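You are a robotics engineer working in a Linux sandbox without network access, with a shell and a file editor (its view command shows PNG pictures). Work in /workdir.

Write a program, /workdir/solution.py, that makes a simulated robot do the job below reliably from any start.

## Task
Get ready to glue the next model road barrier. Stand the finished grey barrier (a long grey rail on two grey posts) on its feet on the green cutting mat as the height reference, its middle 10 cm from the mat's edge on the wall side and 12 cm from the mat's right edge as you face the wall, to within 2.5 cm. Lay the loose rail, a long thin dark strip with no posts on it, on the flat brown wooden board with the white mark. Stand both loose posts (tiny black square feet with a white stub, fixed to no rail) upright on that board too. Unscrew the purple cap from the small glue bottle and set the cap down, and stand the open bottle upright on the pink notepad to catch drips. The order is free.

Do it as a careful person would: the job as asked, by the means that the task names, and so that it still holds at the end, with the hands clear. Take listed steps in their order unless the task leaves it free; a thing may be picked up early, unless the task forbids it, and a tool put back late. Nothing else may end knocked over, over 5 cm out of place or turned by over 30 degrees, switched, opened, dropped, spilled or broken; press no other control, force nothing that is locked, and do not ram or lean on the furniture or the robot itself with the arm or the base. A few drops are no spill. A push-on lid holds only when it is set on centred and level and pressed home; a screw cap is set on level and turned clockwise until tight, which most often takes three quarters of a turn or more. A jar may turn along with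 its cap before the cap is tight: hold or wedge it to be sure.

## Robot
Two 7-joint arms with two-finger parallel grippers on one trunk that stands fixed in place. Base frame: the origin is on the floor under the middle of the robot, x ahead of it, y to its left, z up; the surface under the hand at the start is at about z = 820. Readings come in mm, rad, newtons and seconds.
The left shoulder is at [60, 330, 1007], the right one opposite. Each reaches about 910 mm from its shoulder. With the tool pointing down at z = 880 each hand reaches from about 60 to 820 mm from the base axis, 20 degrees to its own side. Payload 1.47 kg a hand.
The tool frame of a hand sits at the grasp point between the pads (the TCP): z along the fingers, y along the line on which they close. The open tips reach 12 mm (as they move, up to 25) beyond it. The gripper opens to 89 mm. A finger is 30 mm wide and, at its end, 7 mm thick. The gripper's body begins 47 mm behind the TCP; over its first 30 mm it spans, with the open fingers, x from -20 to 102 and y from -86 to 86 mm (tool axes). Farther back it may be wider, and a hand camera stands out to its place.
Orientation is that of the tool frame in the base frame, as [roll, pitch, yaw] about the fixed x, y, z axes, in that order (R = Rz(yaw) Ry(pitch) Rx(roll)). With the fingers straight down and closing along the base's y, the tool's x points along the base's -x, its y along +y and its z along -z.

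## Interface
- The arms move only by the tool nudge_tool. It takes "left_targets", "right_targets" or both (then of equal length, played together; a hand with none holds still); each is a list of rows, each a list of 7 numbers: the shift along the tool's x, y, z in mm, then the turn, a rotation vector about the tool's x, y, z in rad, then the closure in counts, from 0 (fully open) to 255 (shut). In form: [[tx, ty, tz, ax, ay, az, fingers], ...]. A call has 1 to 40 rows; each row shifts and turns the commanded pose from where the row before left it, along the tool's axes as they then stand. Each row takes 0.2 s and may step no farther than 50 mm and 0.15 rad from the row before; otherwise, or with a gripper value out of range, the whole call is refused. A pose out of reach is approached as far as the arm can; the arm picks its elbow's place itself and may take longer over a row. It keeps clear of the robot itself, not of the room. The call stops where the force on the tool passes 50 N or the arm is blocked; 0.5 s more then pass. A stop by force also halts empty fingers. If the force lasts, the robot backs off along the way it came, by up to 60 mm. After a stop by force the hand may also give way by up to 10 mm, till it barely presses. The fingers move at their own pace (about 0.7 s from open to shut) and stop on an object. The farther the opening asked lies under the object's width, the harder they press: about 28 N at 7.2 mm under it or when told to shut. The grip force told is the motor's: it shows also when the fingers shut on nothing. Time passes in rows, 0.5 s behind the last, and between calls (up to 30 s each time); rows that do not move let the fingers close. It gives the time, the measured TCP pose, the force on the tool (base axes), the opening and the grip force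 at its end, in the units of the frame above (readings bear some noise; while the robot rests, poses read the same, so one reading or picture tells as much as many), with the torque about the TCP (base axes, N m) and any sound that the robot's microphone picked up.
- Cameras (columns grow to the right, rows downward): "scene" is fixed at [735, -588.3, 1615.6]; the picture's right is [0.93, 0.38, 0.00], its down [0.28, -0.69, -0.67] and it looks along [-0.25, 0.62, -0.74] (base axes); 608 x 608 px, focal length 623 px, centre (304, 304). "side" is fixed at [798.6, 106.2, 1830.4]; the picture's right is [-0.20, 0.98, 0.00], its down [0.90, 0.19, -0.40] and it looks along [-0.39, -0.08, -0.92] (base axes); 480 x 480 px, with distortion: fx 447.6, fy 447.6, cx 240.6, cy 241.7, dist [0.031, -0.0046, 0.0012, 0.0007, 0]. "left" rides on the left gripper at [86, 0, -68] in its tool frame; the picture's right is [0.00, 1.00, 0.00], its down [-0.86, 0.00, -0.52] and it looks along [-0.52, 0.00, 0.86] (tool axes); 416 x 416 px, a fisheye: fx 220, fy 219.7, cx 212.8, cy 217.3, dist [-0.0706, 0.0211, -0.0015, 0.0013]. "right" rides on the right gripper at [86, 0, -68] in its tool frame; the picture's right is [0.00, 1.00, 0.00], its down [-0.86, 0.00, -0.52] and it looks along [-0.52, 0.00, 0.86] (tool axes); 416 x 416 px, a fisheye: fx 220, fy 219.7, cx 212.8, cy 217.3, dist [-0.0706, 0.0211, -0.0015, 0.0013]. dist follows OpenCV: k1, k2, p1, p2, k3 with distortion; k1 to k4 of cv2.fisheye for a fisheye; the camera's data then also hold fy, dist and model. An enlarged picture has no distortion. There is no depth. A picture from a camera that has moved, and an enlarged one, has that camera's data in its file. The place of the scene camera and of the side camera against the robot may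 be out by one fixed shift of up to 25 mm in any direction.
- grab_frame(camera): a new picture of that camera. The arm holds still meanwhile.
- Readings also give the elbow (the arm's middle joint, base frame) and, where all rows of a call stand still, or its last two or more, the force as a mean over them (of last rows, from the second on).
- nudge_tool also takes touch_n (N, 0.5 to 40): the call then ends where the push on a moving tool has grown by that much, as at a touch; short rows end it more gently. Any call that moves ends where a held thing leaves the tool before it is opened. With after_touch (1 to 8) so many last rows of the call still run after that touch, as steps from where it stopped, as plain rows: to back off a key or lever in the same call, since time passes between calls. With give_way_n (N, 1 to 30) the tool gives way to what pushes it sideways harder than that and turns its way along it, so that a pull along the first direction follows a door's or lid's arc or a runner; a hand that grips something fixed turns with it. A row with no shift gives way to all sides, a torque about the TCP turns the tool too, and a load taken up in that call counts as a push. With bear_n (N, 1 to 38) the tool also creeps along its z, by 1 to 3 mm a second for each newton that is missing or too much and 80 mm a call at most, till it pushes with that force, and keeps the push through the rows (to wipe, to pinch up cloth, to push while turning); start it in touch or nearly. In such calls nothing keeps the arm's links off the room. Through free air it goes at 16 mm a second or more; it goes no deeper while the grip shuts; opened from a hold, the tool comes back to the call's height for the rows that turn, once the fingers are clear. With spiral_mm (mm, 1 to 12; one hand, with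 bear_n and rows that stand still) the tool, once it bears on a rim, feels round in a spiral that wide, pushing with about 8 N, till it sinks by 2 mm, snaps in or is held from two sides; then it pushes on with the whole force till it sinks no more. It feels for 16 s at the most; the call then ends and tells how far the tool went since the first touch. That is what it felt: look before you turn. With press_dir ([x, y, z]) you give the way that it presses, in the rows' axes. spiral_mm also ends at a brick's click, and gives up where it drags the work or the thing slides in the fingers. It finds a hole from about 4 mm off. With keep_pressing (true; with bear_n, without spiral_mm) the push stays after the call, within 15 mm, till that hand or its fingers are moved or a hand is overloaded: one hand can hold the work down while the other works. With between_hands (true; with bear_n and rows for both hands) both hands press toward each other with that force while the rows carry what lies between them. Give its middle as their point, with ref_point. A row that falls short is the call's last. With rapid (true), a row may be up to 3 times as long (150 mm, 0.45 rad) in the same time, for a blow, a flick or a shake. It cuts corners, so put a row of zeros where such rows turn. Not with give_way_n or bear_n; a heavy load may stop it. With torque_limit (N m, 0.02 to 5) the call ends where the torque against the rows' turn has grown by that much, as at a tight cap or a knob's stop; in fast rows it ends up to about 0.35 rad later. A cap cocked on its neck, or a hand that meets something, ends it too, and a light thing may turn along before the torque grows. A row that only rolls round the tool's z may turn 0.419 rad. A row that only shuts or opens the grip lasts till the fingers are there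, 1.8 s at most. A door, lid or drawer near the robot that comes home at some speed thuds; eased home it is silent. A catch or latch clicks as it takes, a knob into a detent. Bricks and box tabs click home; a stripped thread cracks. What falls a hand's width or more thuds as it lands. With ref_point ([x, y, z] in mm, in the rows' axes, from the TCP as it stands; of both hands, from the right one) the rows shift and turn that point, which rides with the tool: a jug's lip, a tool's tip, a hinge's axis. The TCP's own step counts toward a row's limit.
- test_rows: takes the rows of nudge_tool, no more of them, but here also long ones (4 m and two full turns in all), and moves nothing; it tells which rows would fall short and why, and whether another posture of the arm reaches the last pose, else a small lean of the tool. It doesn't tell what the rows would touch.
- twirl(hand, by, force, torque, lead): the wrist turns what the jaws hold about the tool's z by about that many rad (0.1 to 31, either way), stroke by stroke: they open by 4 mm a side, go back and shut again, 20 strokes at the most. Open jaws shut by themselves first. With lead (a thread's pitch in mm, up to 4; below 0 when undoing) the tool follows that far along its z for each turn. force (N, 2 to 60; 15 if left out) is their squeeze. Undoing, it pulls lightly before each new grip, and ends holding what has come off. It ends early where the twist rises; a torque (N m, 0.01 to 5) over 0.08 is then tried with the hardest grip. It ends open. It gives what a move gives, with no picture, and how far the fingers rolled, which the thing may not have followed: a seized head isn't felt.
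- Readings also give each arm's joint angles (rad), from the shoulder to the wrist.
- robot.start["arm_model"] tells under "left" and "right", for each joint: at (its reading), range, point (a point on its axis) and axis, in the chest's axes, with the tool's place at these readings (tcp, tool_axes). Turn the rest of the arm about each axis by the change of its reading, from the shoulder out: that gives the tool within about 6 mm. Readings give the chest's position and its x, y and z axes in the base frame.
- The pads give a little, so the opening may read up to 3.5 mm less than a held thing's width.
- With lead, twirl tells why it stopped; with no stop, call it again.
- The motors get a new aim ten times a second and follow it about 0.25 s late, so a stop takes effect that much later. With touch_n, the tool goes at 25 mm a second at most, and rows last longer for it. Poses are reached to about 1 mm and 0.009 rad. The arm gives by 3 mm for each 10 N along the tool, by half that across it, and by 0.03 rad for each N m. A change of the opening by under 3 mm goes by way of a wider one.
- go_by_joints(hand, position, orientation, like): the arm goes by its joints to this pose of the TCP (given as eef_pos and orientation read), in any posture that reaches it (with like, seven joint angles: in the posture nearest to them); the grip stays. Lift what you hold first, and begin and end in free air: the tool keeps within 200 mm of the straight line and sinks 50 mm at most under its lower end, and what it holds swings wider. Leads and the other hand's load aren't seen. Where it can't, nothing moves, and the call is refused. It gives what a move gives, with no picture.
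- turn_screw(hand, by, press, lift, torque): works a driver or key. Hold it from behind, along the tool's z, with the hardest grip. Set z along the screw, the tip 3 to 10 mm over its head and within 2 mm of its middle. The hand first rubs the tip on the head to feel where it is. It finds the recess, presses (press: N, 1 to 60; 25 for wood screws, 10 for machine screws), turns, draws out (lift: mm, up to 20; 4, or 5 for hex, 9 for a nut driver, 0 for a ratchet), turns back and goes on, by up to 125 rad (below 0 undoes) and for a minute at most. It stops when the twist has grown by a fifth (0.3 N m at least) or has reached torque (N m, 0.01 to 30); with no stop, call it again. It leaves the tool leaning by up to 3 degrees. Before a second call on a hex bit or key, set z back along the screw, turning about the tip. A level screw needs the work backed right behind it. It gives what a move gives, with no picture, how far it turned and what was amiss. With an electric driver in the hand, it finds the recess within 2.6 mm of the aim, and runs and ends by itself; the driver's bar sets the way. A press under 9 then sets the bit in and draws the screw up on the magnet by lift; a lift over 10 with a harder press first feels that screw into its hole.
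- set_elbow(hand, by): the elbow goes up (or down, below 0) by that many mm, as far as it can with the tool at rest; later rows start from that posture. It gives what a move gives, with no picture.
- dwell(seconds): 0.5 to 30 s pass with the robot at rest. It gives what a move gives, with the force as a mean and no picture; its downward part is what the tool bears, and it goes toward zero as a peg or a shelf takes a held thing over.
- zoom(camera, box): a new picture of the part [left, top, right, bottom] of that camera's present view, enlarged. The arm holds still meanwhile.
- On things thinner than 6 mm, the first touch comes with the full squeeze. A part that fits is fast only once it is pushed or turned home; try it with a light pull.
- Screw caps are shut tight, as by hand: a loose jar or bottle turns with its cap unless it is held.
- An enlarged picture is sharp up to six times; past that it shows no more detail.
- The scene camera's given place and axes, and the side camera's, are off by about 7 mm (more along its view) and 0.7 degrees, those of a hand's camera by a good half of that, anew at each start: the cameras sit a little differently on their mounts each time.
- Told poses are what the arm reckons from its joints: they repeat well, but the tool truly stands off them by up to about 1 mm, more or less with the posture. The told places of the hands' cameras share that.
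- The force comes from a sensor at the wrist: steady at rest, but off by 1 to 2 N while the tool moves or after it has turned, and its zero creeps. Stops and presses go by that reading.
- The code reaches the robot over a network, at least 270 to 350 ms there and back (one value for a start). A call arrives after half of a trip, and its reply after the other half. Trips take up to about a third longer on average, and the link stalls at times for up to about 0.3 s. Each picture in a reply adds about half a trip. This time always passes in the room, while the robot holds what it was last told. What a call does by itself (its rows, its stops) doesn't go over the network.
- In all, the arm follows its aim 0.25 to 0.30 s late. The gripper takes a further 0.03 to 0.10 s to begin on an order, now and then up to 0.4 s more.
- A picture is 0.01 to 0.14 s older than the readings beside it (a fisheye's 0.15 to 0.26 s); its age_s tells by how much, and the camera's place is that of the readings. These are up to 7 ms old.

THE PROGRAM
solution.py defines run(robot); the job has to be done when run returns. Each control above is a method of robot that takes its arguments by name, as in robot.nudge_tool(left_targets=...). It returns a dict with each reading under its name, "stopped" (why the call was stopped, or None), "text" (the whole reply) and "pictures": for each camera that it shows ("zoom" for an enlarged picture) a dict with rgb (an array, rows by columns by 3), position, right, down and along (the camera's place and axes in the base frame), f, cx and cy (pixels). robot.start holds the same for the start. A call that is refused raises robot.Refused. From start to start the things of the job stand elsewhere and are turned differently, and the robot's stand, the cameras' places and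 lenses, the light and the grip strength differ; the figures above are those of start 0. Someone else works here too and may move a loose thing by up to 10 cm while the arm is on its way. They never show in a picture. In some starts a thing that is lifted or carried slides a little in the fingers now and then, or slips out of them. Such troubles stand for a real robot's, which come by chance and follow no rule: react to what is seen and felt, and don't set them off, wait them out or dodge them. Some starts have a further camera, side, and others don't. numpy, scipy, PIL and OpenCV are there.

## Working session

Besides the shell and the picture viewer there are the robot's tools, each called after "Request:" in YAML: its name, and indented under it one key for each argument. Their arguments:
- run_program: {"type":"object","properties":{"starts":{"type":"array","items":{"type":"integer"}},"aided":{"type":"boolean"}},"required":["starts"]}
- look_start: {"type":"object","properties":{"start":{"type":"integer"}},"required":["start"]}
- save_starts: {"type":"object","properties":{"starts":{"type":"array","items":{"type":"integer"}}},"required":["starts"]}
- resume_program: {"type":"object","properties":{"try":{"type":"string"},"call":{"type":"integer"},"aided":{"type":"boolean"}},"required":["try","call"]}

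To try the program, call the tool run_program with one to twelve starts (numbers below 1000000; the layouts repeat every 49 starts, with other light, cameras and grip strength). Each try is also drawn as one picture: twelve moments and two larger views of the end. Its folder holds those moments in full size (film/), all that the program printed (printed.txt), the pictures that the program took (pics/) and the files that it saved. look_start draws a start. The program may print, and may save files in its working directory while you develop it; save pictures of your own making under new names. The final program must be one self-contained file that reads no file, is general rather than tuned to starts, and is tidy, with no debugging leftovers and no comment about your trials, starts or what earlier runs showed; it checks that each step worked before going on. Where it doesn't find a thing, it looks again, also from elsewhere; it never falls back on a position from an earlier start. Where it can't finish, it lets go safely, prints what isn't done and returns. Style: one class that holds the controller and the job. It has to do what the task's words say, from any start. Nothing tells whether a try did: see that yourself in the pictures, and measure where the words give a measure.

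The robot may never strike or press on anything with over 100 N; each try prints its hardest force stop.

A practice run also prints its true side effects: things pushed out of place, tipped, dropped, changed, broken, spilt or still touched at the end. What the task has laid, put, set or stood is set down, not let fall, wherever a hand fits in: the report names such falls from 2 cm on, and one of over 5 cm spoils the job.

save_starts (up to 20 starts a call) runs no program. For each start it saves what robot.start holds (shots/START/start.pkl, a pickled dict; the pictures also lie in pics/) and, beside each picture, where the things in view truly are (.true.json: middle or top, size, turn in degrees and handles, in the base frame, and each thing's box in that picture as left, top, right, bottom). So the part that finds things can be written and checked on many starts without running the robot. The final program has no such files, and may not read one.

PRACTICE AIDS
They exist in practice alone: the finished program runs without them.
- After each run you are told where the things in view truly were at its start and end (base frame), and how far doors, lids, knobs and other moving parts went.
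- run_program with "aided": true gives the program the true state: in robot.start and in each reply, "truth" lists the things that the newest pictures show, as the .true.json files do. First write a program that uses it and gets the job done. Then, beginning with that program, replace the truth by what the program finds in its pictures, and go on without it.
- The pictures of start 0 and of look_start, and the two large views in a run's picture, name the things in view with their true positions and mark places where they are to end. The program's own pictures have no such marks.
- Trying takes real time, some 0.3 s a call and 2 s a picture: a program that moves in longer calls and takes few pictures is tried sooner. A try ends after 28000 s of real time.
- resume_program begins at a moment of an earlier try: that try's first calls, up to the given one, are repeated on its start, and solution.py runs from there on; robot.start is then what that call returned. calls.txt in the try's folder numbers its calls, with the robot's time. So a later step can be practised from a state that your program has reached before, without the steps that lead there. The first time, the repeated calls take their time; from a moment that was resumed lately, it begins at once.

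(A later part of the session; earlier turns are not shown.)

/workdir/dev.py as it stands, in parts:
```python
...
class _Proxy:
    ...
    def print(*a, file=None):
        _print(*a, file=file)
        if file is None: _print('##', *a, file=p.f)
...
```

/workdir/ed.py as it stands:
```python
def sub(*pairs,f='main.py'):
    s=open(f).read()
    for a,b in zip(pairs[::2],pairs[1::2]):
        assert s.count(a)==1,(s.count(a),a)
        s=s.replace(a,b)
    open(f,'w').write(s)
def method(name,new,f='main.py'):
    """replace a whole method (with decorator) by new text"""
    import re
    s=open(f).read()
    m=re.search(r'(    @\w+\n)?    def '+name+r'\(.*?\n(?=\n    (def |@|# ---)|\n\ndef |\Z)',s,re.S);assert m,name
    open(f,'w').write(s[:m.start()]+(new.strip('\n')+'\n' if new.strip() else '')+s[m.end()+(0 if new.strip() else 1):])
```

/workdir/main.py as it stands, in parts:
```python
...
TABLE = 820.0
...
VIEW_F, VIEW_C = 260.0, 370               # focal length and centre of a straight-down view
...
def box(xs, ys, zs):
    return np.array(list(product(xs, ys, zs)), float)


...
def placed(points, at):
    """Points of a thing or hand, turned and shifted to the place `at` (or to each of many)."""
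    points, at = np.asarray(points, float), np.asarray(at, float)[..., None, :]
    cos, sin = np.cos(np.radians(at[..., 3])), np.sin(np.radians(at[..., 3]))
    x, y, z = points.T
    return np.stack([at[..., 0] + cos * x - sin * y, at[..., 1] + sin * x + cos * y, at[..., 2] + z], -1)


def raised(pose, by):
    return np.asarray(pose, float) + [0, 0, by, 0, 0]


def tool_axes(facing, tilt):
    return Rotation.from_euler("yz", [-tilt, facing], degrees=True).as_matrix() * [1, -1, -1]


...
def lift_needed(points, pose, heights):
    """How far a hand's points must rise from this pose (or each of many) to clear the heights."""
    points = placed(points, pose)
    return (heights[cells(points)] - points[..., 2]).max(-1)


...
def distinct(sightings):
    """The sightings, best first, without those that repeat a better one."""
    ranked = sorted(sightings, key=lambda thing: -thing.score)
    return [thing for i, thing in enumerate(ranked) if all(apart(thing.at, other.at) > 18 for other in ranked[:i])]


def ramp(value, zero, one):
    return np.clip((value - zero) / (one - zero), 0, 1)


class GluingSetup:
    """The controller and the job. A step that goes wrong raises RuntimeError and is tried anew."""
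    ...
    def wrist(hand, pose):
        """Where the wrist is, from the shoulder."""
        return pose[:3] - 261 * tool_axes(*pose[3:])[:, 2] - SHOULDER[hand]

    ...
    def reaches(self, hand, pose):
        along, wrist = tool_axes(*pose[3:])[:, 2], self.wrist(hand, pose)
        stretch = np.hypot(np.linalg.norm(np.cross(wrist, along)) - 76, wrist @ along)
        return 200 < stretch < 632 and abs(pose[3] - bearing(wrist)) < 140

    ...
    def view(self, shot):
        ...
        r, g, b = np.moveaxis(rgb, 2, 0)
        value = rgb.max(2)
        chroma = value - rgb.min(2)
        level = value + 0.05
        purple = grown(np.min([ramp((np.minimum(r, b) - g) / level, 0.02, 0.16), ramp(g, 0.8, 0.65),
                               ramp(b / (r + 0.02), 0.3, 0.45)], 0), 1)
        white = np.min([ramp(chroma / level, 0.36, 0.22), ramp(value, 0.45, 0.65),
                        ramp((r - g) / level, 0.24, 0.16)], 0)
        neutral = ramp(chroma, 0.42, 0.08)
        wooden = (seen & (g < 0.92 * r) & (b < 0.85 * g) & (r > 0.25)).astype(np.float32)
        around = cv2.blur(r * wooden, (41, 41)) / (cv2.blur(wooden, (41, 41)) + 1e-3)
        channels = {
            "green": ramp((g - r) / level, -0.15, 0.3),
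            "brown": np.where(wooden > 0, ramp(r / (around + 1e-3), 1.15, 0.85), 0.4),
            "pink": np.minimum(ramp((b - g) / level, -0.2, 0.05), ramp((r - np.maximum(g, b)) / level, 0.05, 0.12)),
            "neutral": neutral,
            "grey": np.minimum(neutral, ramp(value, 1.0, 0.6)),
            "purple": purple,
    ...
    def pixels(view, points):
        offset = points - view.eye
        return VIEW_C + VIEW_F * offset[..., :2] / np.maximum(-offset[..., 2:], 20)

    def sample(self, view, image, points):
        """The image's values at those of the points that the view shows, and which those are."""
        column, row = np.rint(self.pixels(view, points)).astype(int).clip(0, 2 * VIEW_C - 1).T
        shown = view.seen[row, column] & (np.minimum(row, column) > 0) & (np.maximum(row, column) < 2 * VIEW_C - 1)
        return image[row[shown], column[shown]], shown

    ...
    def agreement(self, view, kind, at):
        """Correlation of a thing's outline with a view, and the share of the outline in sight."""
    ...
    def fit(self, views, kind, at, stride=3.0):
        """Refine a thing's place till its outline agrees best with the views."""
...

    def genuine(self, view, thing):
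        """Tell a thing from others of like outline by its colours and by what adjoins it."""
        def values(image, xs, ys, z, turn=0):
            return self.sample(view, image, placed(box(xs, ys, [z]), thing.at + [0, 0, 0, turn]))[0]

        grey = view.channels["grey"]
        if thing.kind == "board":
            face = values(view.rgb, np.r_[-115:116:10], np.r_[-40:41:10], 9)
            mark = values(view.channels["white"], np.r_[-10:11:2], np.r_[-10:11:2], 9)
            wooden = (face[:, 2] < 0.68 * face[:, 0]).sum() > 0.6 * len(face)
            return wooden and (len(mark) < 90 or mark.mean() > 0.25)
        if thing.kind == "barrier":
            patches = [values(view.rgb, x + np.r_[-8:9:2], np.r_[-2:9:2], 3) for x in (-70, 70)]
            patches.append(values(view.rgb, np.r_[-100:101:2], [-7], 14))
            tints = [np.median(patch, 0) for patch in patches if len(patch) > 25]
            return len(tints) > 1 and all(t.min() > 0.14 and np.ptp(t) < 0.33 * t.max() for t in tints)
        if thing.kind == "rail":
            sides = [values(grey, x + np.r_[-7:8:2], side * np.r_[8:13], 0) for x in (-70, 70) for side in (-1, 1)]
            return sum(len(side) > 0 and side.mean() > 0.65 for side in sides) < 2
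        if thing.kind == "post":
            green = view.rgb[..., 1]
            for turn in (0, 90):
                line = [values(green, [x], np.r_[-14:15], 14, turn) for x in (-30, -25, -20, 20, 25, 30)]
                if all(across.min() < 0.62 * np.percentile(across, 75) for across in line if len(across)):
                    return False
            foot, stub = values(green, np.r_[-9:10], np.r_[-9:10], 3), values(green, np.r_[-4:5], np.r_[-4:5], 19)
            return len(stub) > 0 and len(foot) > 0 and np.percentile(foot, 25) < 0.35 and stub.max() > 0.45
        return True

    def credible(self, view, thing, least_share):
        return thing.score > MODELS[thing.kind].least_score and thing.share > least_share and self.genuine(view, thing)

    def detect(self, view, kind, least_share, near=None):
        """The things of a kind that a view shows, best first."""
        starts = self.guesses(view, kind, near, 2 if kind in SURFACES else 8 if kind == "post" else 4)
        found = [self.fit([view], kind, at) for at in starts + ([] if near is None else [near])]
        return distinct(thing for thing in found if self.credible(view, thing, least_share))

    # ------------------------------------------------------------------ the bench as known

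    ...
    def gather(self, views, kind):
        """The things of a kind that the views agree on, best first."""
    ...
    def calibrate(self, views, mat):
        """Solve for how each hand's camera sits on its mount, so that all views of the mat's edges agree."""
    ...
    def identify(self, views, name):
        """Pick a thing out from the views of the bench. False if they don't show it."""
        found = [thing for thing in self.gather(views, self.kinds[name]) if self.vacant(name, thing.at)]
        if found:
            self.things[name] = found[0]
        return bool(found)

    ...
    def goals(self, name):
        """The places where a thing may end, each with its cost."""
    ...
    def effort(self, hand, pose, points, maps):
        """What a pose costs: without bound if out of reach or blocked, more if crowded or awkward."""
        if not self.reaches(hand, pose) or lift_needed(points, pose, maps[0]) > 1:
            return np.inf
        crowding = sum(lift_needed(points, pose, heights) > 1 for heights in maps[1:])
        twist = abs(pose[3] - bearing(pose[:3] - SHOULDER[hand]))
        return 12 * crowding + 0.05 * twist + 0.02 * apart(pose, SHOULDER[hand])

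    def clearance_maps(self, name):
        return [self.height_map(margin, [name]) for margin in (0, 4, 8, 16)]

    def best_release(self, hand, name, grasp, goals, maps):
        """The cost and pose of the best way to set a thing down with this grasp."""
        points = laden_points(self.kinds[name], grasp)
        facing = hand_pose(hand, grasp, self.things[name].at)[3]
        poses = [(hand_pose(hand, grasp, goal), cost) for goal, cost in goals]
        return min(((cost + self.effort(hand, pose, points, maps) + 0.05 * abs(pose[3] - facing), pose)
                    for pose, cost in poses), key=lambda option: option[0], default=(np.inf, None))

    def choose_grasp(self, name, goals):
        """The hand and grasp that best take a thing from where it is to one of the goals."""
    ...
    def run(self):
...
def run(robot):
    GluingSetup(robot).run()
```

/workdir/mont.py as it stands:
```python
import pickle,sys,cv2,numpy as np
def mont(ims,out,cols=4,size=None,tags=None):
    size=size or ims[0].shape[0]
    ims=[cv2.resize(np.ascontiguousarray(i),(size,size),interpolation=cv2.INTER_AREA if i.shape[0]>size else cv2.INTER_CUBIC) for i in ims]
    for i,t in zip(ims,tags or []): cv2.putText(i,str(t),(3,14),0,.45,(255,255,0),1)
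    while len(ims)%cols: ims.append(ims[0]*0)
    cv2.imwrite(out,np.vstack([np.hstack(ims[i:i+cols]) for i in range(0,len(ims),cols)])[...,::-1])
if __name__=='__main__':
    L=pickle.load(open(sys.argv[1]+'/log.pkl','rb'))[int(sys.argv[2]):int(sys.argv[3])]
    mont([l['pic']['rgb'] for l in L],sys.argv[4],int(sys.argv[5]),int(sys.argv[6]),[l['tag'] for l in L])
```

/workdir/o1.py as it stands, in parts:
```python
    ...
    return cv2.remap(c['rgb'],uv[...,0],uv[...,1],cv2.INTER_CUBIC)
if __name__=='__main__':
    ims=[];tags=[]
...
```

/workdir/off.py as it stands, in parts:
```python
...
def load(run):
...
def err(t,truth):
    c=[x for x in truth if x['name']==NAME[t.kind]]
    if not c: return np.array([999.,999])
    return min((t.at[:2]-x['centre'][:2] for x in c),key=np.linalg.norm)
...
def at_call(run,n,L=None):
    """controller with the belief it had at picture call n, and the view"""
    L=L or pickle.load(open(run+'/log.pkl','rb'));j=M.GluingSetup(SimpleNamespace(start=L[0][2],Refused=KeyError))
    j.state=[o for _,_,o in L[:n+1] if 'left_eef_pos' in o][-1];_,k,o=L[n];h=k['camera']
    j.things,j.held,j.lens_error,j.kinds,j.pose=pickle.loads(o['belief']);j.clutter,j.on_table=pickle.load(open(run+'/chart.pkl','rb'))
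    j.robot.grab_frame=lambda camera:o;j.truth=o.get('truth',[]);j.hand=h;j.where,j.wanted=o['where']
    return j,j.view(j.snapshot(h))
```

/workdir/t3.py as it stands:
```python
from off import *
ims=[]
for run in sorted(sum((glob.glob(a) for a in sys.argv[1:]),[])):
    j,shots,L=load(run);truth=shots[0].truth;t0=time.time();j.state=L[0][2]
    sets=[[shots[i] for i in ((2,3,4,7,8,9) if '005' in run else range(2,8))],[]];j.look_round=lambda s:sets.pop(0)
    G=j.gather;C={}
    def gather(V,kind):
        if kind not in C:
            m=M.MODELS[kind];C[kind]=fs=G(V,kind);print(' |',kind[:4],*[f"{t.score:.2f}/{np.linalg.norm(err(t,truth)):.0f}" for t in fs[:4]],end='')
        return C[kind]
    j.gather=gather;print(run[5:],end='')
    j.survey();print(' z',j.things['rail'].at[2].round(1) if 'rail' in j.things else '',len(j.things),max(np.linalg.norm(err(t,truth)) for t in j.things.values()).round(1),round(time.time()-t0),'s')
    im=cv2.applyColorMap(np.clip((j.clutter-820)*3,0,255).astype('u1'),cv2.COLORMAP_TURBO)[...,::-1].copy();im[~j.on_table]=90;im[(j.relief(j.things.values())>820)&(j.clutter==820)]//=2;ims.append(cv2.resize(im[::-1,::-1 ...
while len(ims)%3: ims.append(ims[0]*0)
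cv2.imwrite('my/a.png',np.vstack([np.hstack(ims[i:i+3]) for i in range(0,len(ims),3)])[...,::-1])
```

View /workdir/runs/012_start3/film.png

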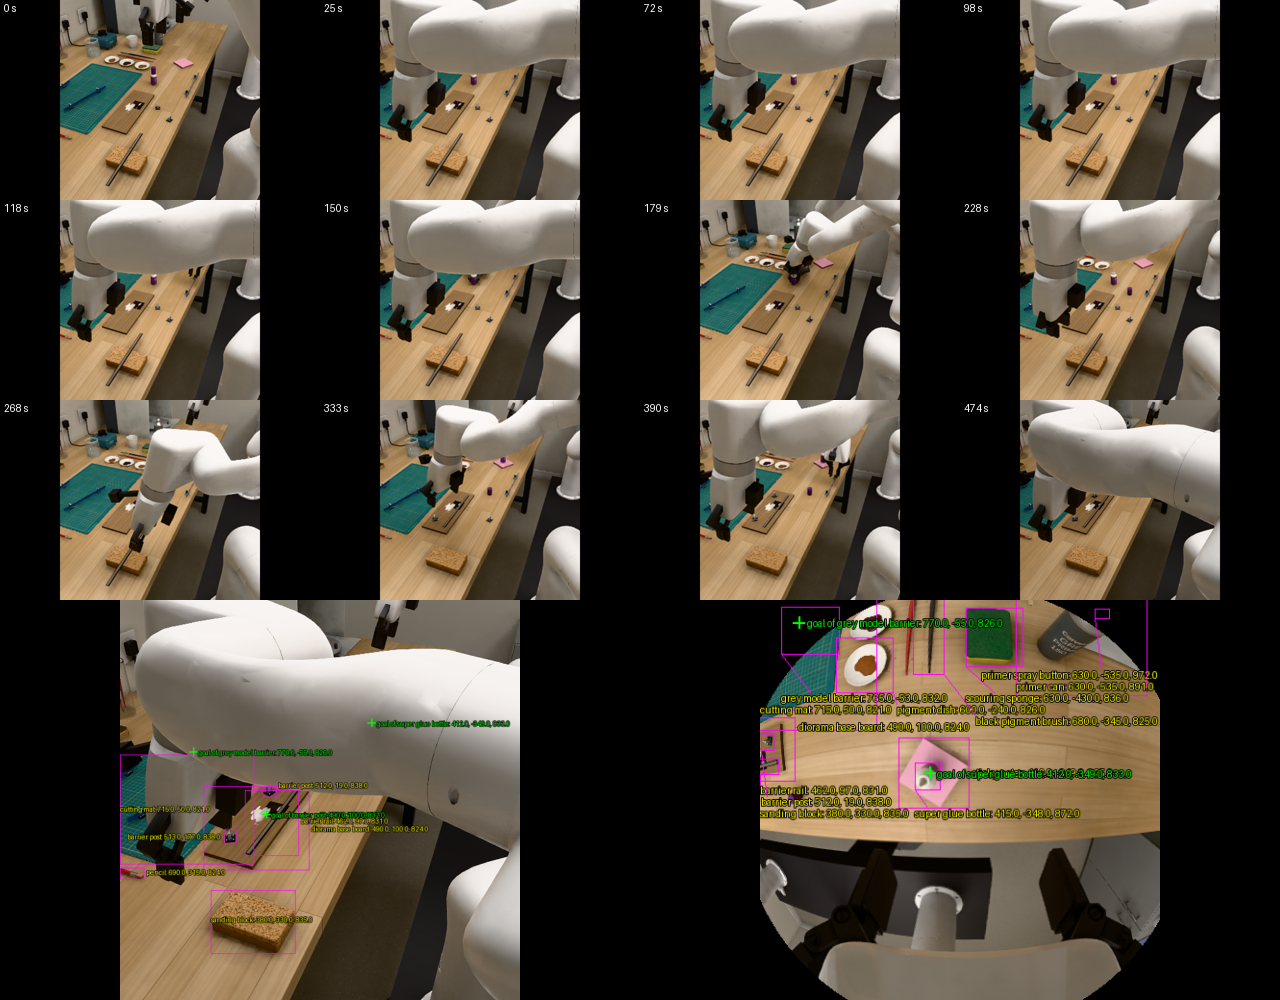

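```bash
cd /workdir && cat > d1.py <<'E'
from off import *
j,v=at_call('runs/012_start3',24)
h,g=j.choose_grasp('barrier',j.goals('barrier'))
c,p=j.best_release(h,'barrier',g,j.goals('barrier'),j.clearance_maps('barrier'))
print(h,g,c,p)
for dz in (0,5,11,20,40):
    q=M.raised(p,dz);a,w=M.tool_axes(*q[3:])[:,2],j.wrist(h,q);print(dz,np.hypot(np.linalg.norm(np.cross(w,a))-76,w@a))
E
python3 d1.py; grep -n -B3 -A8 '##' runs/012_start6/trace.txt | cut -c1-150; python3 t3.py 'runs/012*'
```

```text
right [  0.  -7.  18. 180.  15.] 18.473369136827742 [758.9 -49.5 841.   60.1  15. ]
0 630.7621866259855
5 631.3473317427273
11 632.1008355526483
20 633.3356640795691
40 636.5254935170842
22-22 75 barrier fly<take_hold r 13  [464.5, -257.2, 884.6, 90.1, 24.9] F [0.2, 0.3, -0.1] w 88.8 0.1  
23-23 barrier set_elbow right fly<take_hold
24-24 barrier grab_frame right glance<take_hold
25:## Trouble: the barrier is not where it was
26-25 80  rise<park r 4  [465.3, -257.7, 1000.4, 90.2, 25.0] F [0.3, 0.4, 0.0] w 88.8 0.1  
27-26 83  park<let_go r 13  [401.2, -401.3, 1030.5, -0.1, 9.7] F [0.2, 0.1, -0.3] w 88.8 0.0  
28-27 87 barrier fly<take_hold r 15  [451.2, -175.2, 884.9, 90.3, 25.3] F [0.2, 0.2, -0.2] w 88.8 0.1  
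29-28 barrier grab_frame right glance<take_hold
30-29 88 barrier close_on<take_hold r 1  [451.7, -173.7, 885.2, 90.3, 24.8] F [0.1, 0.1, -0.2] w 88.8 0.1  
31-30 90 barrier grip<close_on r 2  [451.9, -173.7, 885.1, 89.9, 24.9] F [0.2, 0.0, -0.1] w 20.0 0.0  
32-31 93 barrier close_on<take_hold r 10 T [451.1, -174.1, 839.8, 89.9, 24.9] F [0.1, -0.1, 0.1] w 20.0 0.0  
33-32 94 barrier grip<close_on r 2  [450.9, -173.9, 839.9, 89.9, 24.9] F [0.0, -0.1, 0.1] w 3.2 23.5  
--
166-165 rail grab_frame left glance<find
167-166 357  rise<park l 2  [486.6, 126.7, 999.3, -25.1, 15.1] F [0.0, 0.3, -0.3] w 88.8 0.2  
168-167 359  park l 8  [398.3, 401.0, 1028.3, 0.2, 9.9] F [-0.3, 0.3, -0.2] w 88.8 0.2  
169:## Everything is in its place.
012_start2 | mat 0.90/1 0.60/107 | boar 0.80/2 0.59/30 | pad 0.86/0 | barr 0.84/1 | bott 0.76/0 | rail 0.81/3 0.65/546 | post 0.83/1 0.82/1 z 847.7 8 2.5 20 s
012_start3 | mat 0.90/1 | boar 0.79/3 0.58/29 | pad 0.88/1 | barr 0.71/1 | bott 0.81/2 | rail 0.79/1 | post 0.84/2 0.74/3 z 848.9 8 2.8 22 s
012_start4 | mat 0.89/1 0.59/105 0.58/105 | boar 0.80/0 0.59/28 | pad 0.85/1 | barr 0.82/0 | bott 0.75/0 | rail 0.79/2 0.78/544 | post 0.82/0 0.74/1 z 847.4 8 2.0 31 s
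012_start5 | mat 0.91/1 0.66/107 | boar 0.80/1 0.61/33 | pad 0.87/0 | barr 0.75/0 | bott 0.77/0 | rail 0.82/2 | post 0.84/1 0.74/192 0.69/316 0.66/1 z 846.9 8 1.6 29 s
012_start6 | mat 0.86/2 | boar 0.81/2 0.61/29 | pad 0.88/3 | barr 0.82/1 | bott 0.76/1 | rail 0.81/2 0.71/739 0.69/336 0.68/528 | post 0.84/1 0.84/2 0.77/387 z 849.5 8 2.9 24 s
012_start7 | mat 0.89/0 0.69/106 | boar 0.76/1 | pad 0.87/1 | barr 0.73/1 | bott 0.76/1 | rail 0.79/2 0.69/738 0.68/346 0.67/294 | post 0.84/1 0.75/1 0.70/173 0.68/305 z 845.3 8 1.9 23 s
```

```bash
cd /workdir && python3 - <<'E'
from ed import *
sub("""        if not self.reaches(hand, pose) or lift_needed(points, pose, maps[0]) > 1:""",
"""        if not all(self.reaches(hand, raised(pose, by)) for by in (0, 30)) or lift_needed(points, pose, maps[0]) > 1:""")
E
cat > t6.py <<'E'
"""collect candidates (ignoring genuine) of rail/post/barrier with their witness views -> cands/<run>.pkl"""
from off import *
import os
from multiprocessing import Pool
os.makedirs('cands',exist_ok=True)
def work(run):
    out='cands/'+run[5:]+'.pkl'
    if os.path.exists(out): return
    j,shots,L=load(run);truth=[x for s in shots[:8] for x in s.truth];j.state=L[0][2]
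    S=shots[:2]+[shots[i] for i in ((2,3,4,7,8,9) if '005' in run else range(2,8))]
    V=[j.view(s) for s in S]
    for mat in M.distinct(m for v in V for m in j.detect(v,'mat',.6))[:1]: j.calibrate(V,mat)
    V=[j.view(s) for s in S]
    for n in M.SURFACES: j.identify(V,n)
    j.genuine=lambda v,t:True;R=[]
    for kind in('barrier','rail','post'):
        for t in j.gather(V,kind):
            W=sorted((v for v in V if j.agreement(v,kind,t.at)[1]>.45),key=lambda v:np.linalg.norm(v.eye-t.at[:3]))[:3]
            R.append((t,np.linalg.norm(err(t,truth)),[(next(i for i,u in enumerate(V) if u is v),j.fit([v],kind,t.at,1.5)) for v in W]))
    pickle.dump((S,j.lens_error,j.things,R),open(out,'wb'))
if __name__=='__main__':
    cv2.setNumThreads(1)
    Pool(2).map(work,sorted(sum((glob.glob(a) for a in sys.argv[1:]),[])),1)
E
time OMP_NUM_THREADS=1 python3 t6.py 'runs/005*' 'runs/011*' 'runs/012*'
cat > t7.py <<'E'
"""t7.py kind sel(true/false/bad) files: list candidates and draw crops"""
from off import *
kind,sel=sys.argv[1:3];ims=[];tags=[]
def ctl(f):
    S,le,th,R=pickle.load(open(f,'rb'));j=M.GluingSetup.__new__(M.GluingSetup);j.lens_error=le;j.things=th;V={}
    def view(i):
        if i not in V: V[i]=j.view(S[i])
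        return V[i]
    return j,view,R
def crop(j,v,t,L,W,z,px):
    xs,ys=np.arange(-L,L,1/px),np.arange(-W,W,1/px);P=M.placed(M.box(xs,ys,[z]),t.at);m=j.pixels(v,P).reshape(len(xs),len(ys),2).transpose(1,0,2).astype('f4')
    return np.clip(cv2.remap(v.rgb,np.ascontiguousarray(m),None,cv2.INTER_CUBIC)*200,0,255).astype('u1')
if __name__=='__main__':
  for f in sorted(sum((glob.glob(a) for a in sys.argv[3:]),[])):
    j,view,R=ctl(f);line=[]
    for t,e,W in R:
        if t.kind!=kind: continue
        g=[j.genuine(view(i),s) for i,s in W];true=e<12
        if true or any(g): line.append(f"{'T' if true else 'F'}{t.score:.2f}"+''.join('+' if x else '-' for x in g))
        for (i,s),x in zip(W,g):
            if sel=='bad' and x!=true or sel=='true' and true or sel=='false' and not true or sel=='miss' and true and not x:
                im=crop(j,view(i),s,*((36,36,3,1.7) if kind=='post' else (125,25,2,2)));cv2.putText(im,f"{'T' if true else 'F'}{f[7:9]}.{f[15:-4]}",(1,10),0,.35,(255,255,0),1);ims.append(im)
    print(f[6:-4],*line)
  if ims:
    c=12 if kind=='post' else 3;ims=ims[:96 if kind=='post' else 33]
    while len(ims)%c: ims.append(ims[0]*0)
    cv2.imwrite('my/a.png',np.vstack([np.hstack(ims[i:i+c]) for i in range(0,len(ims),c)])[...,::-1])
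E
python3 t7.py post bad 'cands/*'
```

```text
005_start1 T0.84+++ T0.84+++ F0.80+++ F0.78--+ F0.74+-
005_start13 T0.83+++ T0.83+++ F0.79+++ F0.72++- F0.68-+-
005_start19 T0.85+++ T0.84+++ F0.78--+ F0.77++- F0.69+-
005_start2 T0.84+++ T0.82+++ F0.76--+ F0.76++- F0.70-+ F0.70+-+
005_start3 T0.84+++ T0.83++- F0.75--+ F0.74-+- F0.70+--
005_start9 T0.85+++ T0.84+++ F0.71+-+ F0.68--+
011_start0 T0.85+++ T0.82+++ F0.76-++ F0.76-+- F0.74+-+ F0.72+-+
011_start1 T0.84+++ T0.83+++ F0.80+++ F0.78--+ F0.74+- F0.65-+-
011_start9 T0.85+++ T0.84+++ F0.66-+-
012_start2 T0.84+++ T0.82+++ F0.77--+ F0.76+-- F0.70-+ F0.70+-+
012_start3 T0.84+++ T0.83++- F0.75--+ F0.75--+ F0.74-+- F0.69+--
012_start4 T0.83+-+ T0.82+++ F0.78--+ F0.77-+- F0.76-++ F0.71+--
012_start5 T0.84+++ F0.77++- F0.74++- F0.67-+- T0.66+++
012_start6 T0.84+++ T0.84+++ F0.77-+- F0.77+++ F0.74--+ F0.70++- F0.69++-
012_start7 T0.84-++ T0.84+++ F0.79+-+ F0.76++- F0.74+- F0.65-+-
real	2m19.711s
user	4m14.582s
sys	0m4.871s
```

View /workdir/my/a.png

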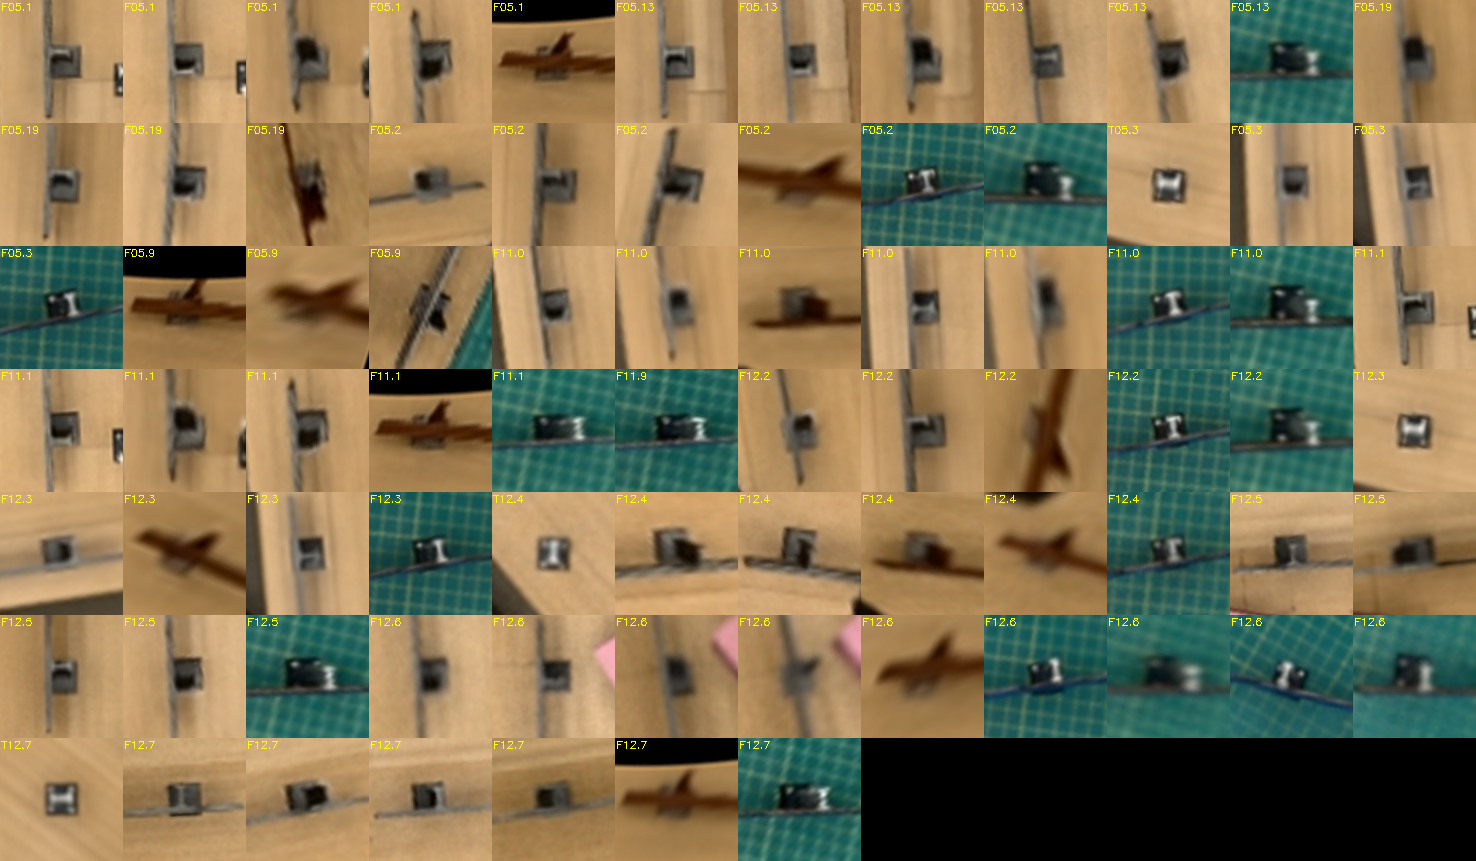

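```bash
cd /workdir && python3 t7.py post true 'cands/*' >/dev/null; cat > t8.py <<'E'
import sys;sys.argv+=['a','b']
from t7 import *
D=[]
for f in sorted(glob.glob('cands/*')):
    j,view,R=ctl(f)
    for t,e,W in R:
        if t.kind=='post' and e<12 and t.score<.7: print(f,t.at,[(i,s.at,round(s.score,2),round(s.share,2)) for i,s in W])
E
python3 t8.py
```

```text
cands/012_start5.pkl [353.3 -59.7 820.   54.7] [(5, array([353.7, -59.7, 820. ,  57.2]), np.float64(0.58), np.float64(1.0)), (2, array([352.2, -60.3, 820. ,  51.3]), np.float64(0.62), np.float64(1.0)), (1, array([353. , -59.5, 820. ,  58.1]), np.float64(0.8), np.float64(1.0))]
```

View /workdir/my/a.png

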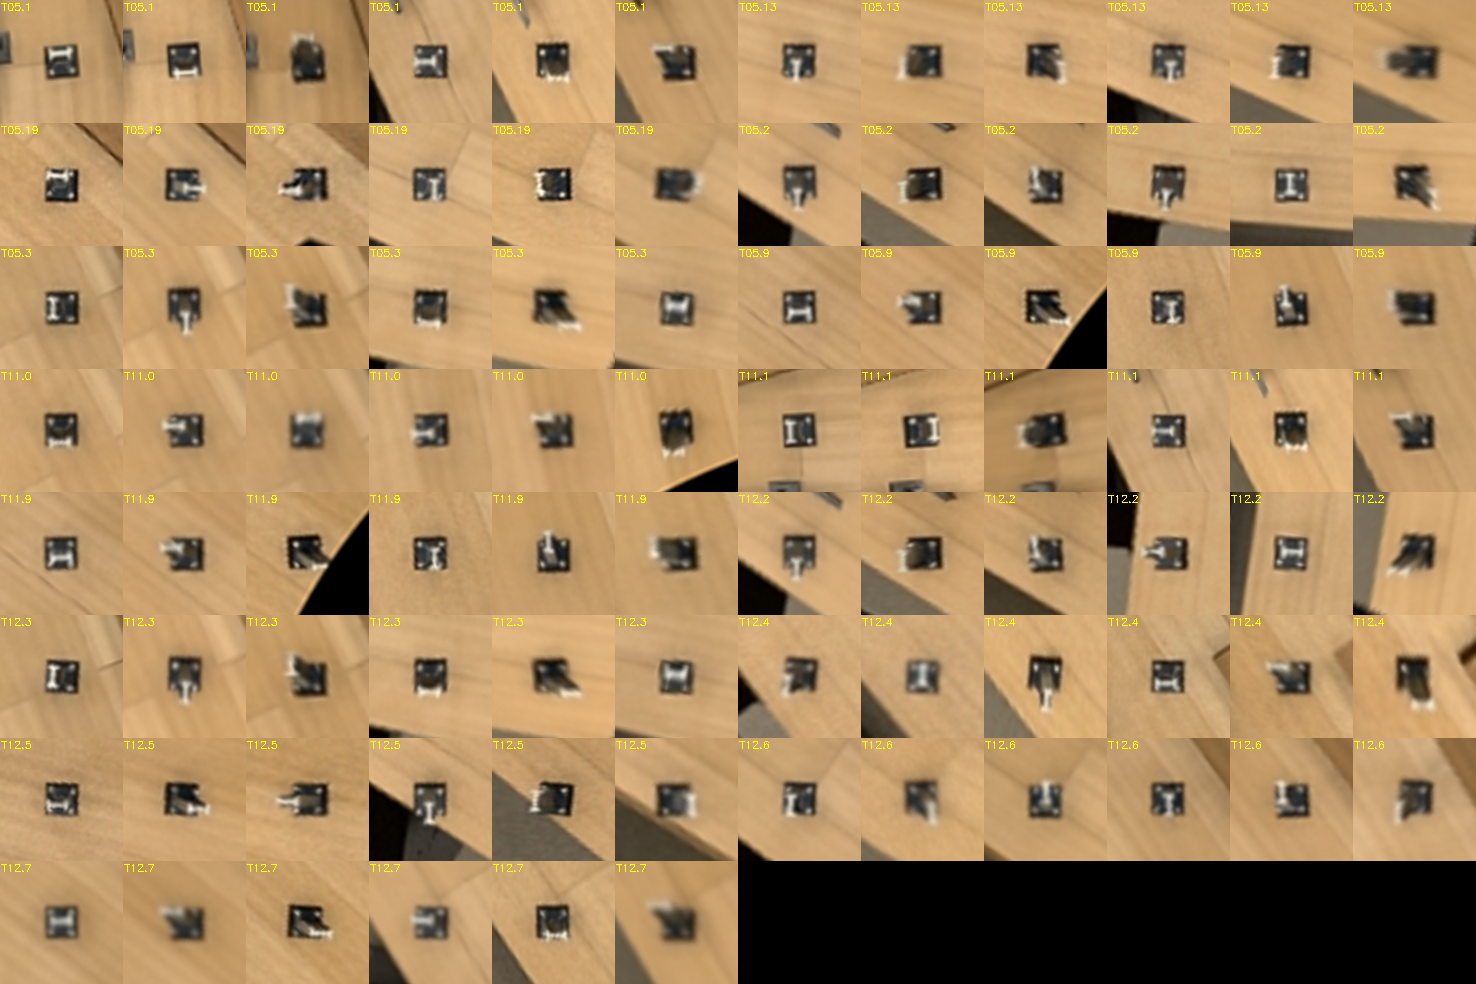

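```bash
cd /workdir && python3 t7.py rail bad 'cands/*'; cp my/a.png my/b.png; python3 t7.py rail true 'cands/012*' 'cands/011*' >/dev/null; python3 - <<'E'
import cv2,numpy as np
a,b=cv2.imread('/workdir/my/a.png'),cv2.imread('/workdir/my/b.png');cv2.imwrite('/workdir/my/a.png',np.vstack([a[:700],b[:700]]))
E
```

```text
005_start1 T0.81+++
005_start13 T0.81+++ F0.76-+ F0.69+++
005_start19 T0.83+++
005_start2 T0.81+++ F0.77++
005_start3 T0.78++ F0.76-+ F0.70+++
005_start9 T0.83+++
011_start0 T0.78++ F0.77-+ F0.69+++
011_start1 T0.82+++
011_start9 T0.83+++
012_start2 T0.81+++ F0.77-+
012_start3 T0.79++ F0.76-+
012_start4 T0.79+++ F0.78-+
012_start5 T0.82+++
012_start6 T0.81+++ F0.71+++ F0.69+++ F0.68+
012_start7 T0.79+++ F0.69+++ F0.68+++ F0.67+++
```

View /workdir/my/a.png

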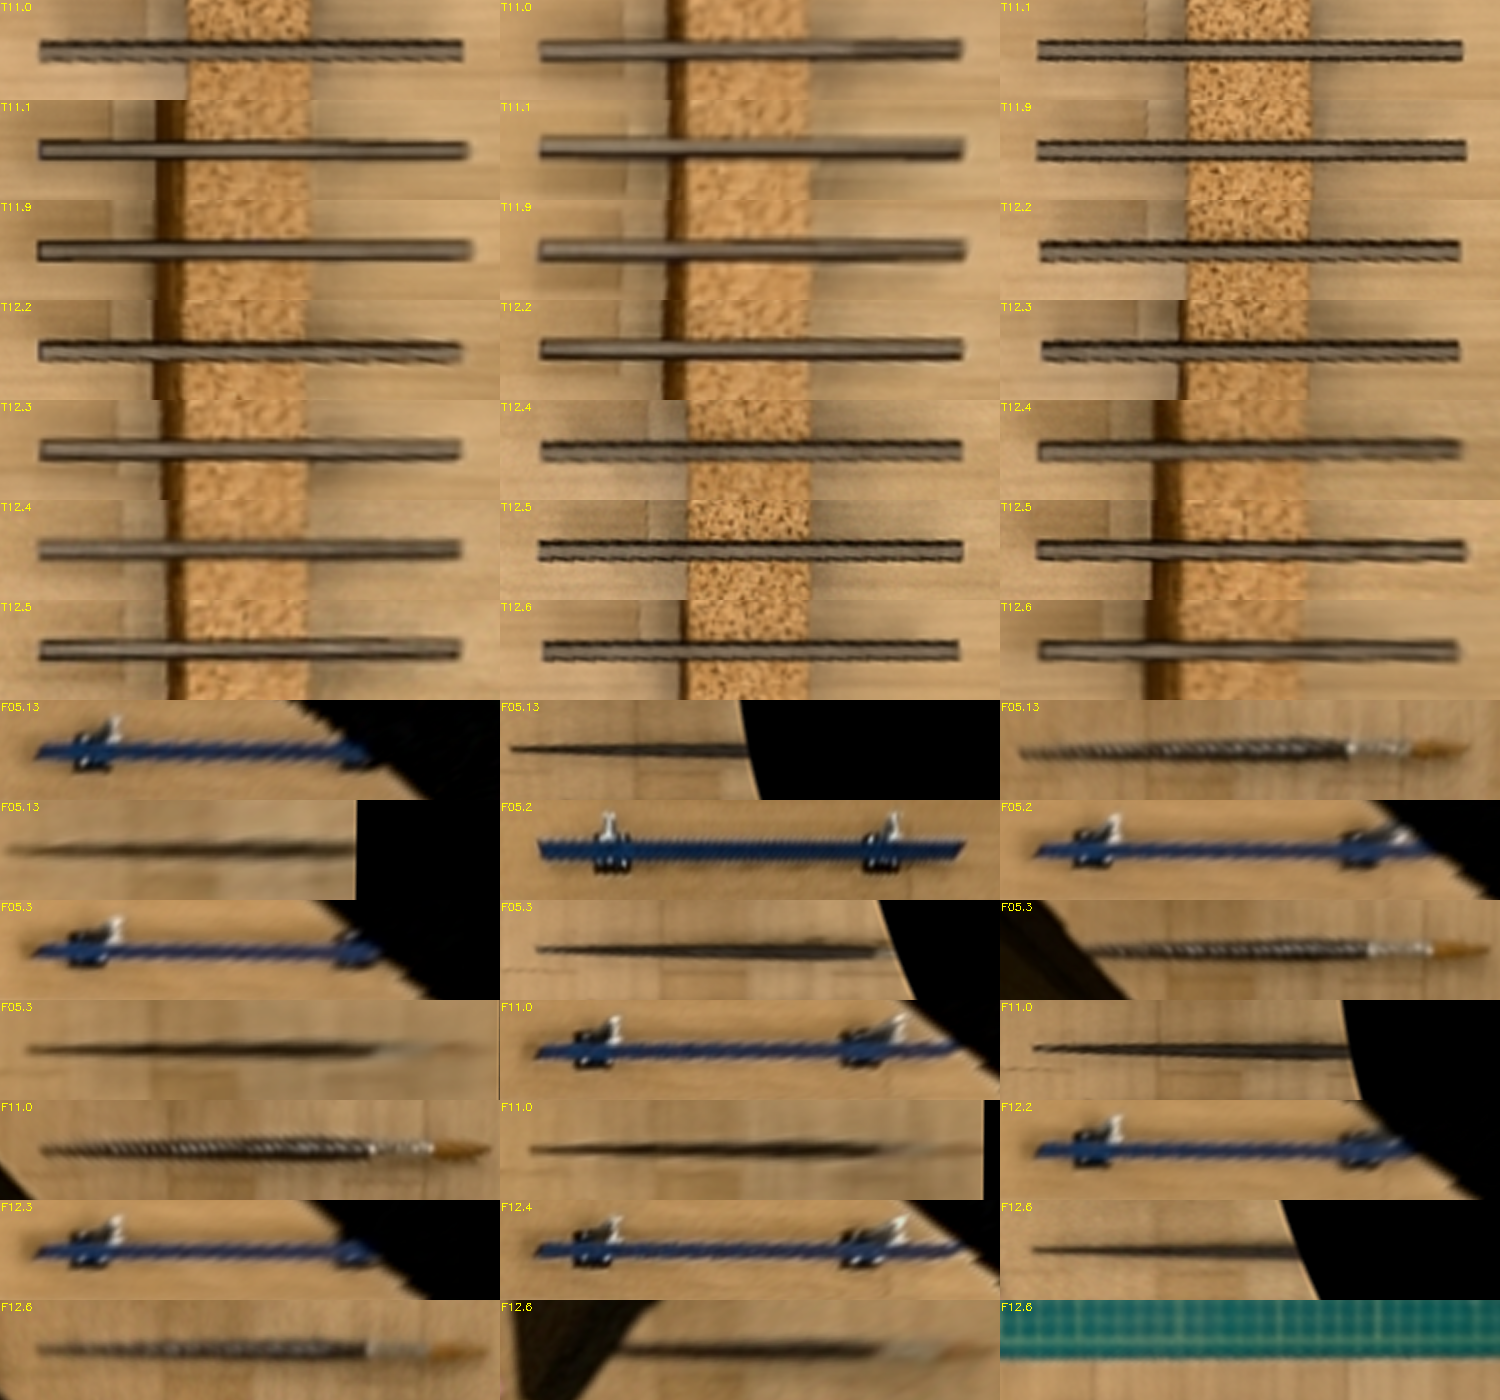

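```bash
cd /workdir && python3 - <<'E'
from ed import *
sub("""        neutral = ramp(chroma, 0.42, 0.08)
""","""        broad = np.ones((int(36 * VIEW_F / (eye[2] - TABLE)) | 1,) * 2, np.uint8)      # as the floor, unlike a part
        neutral = cv2.morphologyEx(ramp(chroma, 0.42, 0.08), cv2.MORPH_TOPHAT, broad)
""")
E
cat > t8.py <<'E'
import sys;sys.argv+=['a','b']
from t7 import *
np.set_printoptions(precision=2)
from collections import defaultdict
D=defaultdict(list)
for f in sorted(glob.glob('cands/*')):
    j,view,R=ctl(f)
    for t,e,W in R:
      for i,s in W:
        v=view(i);s=j.fit([v],s.kind,s.at,1.5)
        def values(image, xs, ys, z, turn=0):
            return j.sample(v, image, M.placed(M.box(xs, ys, [z]), s.at + [0, 0, 0, turn]))[0]
        if s.share<.6: continue
        if t.kind=='post':
            b=v.rgb[...,np.median(values(v.rgb,np.r_[-30:31:4],np.r_[-30:31:4],0),0).argmax()]
            dips=[]
            for turn in(0,90):
                L=[values(b,[x],np.r_[-20:21],13,turn) for x in(-28,-24,-20,20,24,28)]
                dips.append(np.sort([ (a/np.minimum(np.maximum.accumulate(a),np.maximum.accumulate(a[::-1])[::-1])).min() for a in L if len(a)]+[0,0])[-2])
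            foot=values(v.rgb[...,0],np.r_[-9:10],np.r_[-9:10],3);stub=values(v.rgb.min(2),np.r_[-5:6],np.r_[-5:6],19)
            F=[min(dips),np.percentile(foot,25),stub.max(initial=0)]
        elif t.kind=='rail':
            w=[values(v.channels['grey'],x+np.r_[-7:8],np.r_[-8:9],2) for x in range(-90,91,15)];w=[a.mean() for a in w if len(a)==255]
            c=np.median(values(v.rgb,np.r_[-100:101:2],[-2,0,2],2),0)
            F=[min(w)/max(w),c[1:].max()/c[0],c[0]]
        else:
            patches = [values(v.rgb, x + np.r_[-8:9:2], np.r_[-2:9:2], 3) for x in (-70, 70)]
            r=np.median(values(v.rgb, np.r_[-100:101:2], [-7], 14),0)
            T=[np.percentile(p,70,axis=0) for p in patches if len(p)>25] or [np.zeros(3)+.01]
            F=[min(t.min() for t in T),max(np.ptp(t)/t.max() for t in T),r.min(),r[2]/r[0]]
        D[t.kind,e<12].append([s.score]+F)
pickle.dump(dict(D),open('my/feat.pkl','wb'))
for k in sorted(D): print(k,len(D[k]));print(np.percentile(D[k],[0,5,25,50,75,95,100],axis=0).T)
E
python3 t8.py
```

```text
('barrier', np.False_) 5
[[0.72 0.75 0.89 0.89 0.9  0.9  0.9 ]
 [0.18 0.18 0.19 0.22 0.24 0.31 0.32]
 [0.34 0.36 0.4  0.47 0.53 0.53 0.53]
 [0.05 0.06 0.08 0.09 0.18 0.19 0.19]
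 [1.71 1.72 1.77 3.25 3.73 4.91 5.21]]
('barrier', np.True_) 41
[[0.82 0.85 0.86 0.87 0.88 0.9  0.91]
 [0.2  0.24 0.32 0.36 0.41 0.46 0.54]
 [0.1  0.14 0.17 0.18 0.2  0.23 0.27]
 [0.22 0.23 0.34 0.4  0.47 0.51 0.52]
 [0.63 0.7  0.73 0.74 0.77 0.8  0.81]]
('post', np.False_) 174
[[0.46 0.63 0.73 0.78 0.8  0.84 0.86]
 [0.33 0.42 0.51 0.57 0.67 0.96 0.99]
 [0.03 0.04 0.17 0.27 0.34 0.41 0.49]
 [0.   0.33 0.42 0.56 0.69 1.01 1.13]]
('post', np.True_) 90
[[0.82 0.84 0.87 0.88 0.89 0.9  0.9 ]
 [0.88 0.93 0.95 0.96 0.97 0.98 0.99]
 [0.15 0.19 0.24 0.28 0.31 0.38 0.45]
 [0.69 0.8  0.92 0.98 1.03 1.09 1.18]]
('rail', np.False_) 31
[[0.63 0.64 0.69 0.74 0.81 0.83 0.83]
 [0.14 0.26 0.54 0.77 0.85 0.9  0.93]
 [0.74 0.75 0.84 1.88 2.58 3.44 5.7 ]
 [0.05 0.08 0.12 0.23 0.31 0.43 0.45]]
('rail', np.True_) 42
[[0.75 0.8  0.84 0.86 0.89 0.91 0.93]
 [0.51 0.58 0.65 0.69 0.75 0.84 0.99]
 [0.82 0.82 0.84 0.85 0.85 0.86 0.87]
 [0.45 0.51 0.54 0.57 0.59 0.61 0.62]]
```

```bash
cd /workdir && python3 - <<'E'
from ed import *
method('genuine','''
    def genuine(self, view, thing):
        """Tell a thing from others of like outline by its colours and by what adjoins it."""
        def values(image, xs, ys, z, turn=0):
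            return self.sample(view, image, placed(box(xs, ys, [z]), thing.at + [0, 0, 0, turn]))[0]

        def colourless(patch):
            tint = np.percentile(patch, 65, axis=0)
            return tint.min() > max(0.14, 0.55 * tint.max())

        if thing.kind == "board":
            face = values(view.rgb, np.r_[-115:116:10], np.r_[-40:41:10], 9)
            mark = values(view.channels["white"], np.r_[-10:11:2], np.r_[-10:11:2], 9)
            wooden = (face[:, 2] < 0.68 * face[:, 0]).sum() > 0.6 * len(face)
            return wooden and (len(mark) < 90 or mark.mean() > 0.25)
        if thing.kind == "barrier":
            patches = [values(view.rgb, x + np.r_[-8:9:2], np.r_[-2:9:2], 3) for x in (-70, 70)]
            patches.append(values(view.rgb, np.r_[-100:101:2], [-7], 14))
            grey = [colourless(patch) for patch in patches if len(patch) > 25]
            return len(grey) > 1 and all(grey)
        if thing.kind == "rail":
            cuts = [values(view.channels["grey"], x + np.r_[-7:8], np.r_[-12:13], 2) for x in range(-98, 99, 14)]
            cuts = np.reshape([cut for cut in cuts if len(cut) == 15 * 25], (-1, 15, 25)).mean(1)
            sides = np.stack([cuts[:, :4].mean(1), cuts[:, -4:].mean(1)])
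            contrast = cuts[:, 7:-7].mean(1) - sides.min(0)
            even = len(cuts) > 3 and np.sort(contrast)[1] > 0.5 * np.sort(contrast)[-2]
            return even and colourless(values(view.rgb, np.r_[-100:101:2], [0], 2))
        if thing.kind == "post":
            around = values(view.rgb, np.r_[-30:31:4], np.r_[-30:31:4], 0)
            shade = view.rgb[..., around.sum(0).argmax()]
            for turn in (0, 90):
                cuts = [values(shade, [x], np.r_[-20:21], 13, turn) for x in (-28, -24, -20, 20, 24, 28)]
                if sum(len(cut) > 0 and dip(cut) > 0.8 for cut in cuts) < 2:
                    return False
            foot = values(view.rgb[..., 0], np.r_[-9:10], np.r_[-9:10], 3)
            stub = values(view.rgb, np.r_[-5:6], np.r_[-5:6], 19)
            return (foot < 0.5).sum() > 0.2 * len(foot) and stub.min(1).max(initial=0) > 0.55
        return True
''')
sub('''def ramp(value''','''def dip(values):
    """The share of the brightness on both sides that is left in the deepest dark line of a cut."""
    sides = np.minimum(np.maximum.accumulate(values), np.maximum.accumulate(values[::-1])[::-1])
    return (values / (sides + 1e-3)).min()


def ramp(value''')
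E
rm -r cands; OMP_NUM_THREADS=1 python3 t6.py 'runs/005*' 'runs/011*0' 'runs/012*[4-7]'; for k in barrier rail; do python3 t7.py $k none 'cands/*' | cut -d' ' -f2- | tr '\n' '|'; echo; done;  python3 t7.py post bad 'cands/*'| cut -d' ' -f2- | tr '\n' '|'
```

```text
T0.85+++|T0.85+++|T0.84+++|T0.84+++|T0.79+++|T0.83+++|T0.82+++|F0.84-+ T0.82+++|T0.84+++|T0.82+++|T0.82+++|
T0.83+++|T0.82+++ F0.72+--|T0.85+++|T0.82+++ F0.77-+ F0.72++-|T0.81++ F0.77-+ F0.66++-|T0.84+++|F0.77-+ F0.72++-|T0.81+-+ F0.78-+ F0.70+--|T0.84+++|T0.83+++ F0.67+--|T0.81+++|
T0.84+++ T0.84+++|T0.83+++ T0.83+++|T0.85+++ T0.84+++ F0.66--+|T0.84+++ T0.82+++ F0.76-+-|T0.84+++ T0.83+++|T0.85+++ T0.84+++|T0.85+++ T0.82+++|T0.83+++ T0.82+++ F0.77-+-|T0.84+++ T0.84+++ F0.67-+-|T0.84+++ T0.84+++ F0.77--+|T0.84+++ T0.84+++ F0.65-+-|
```

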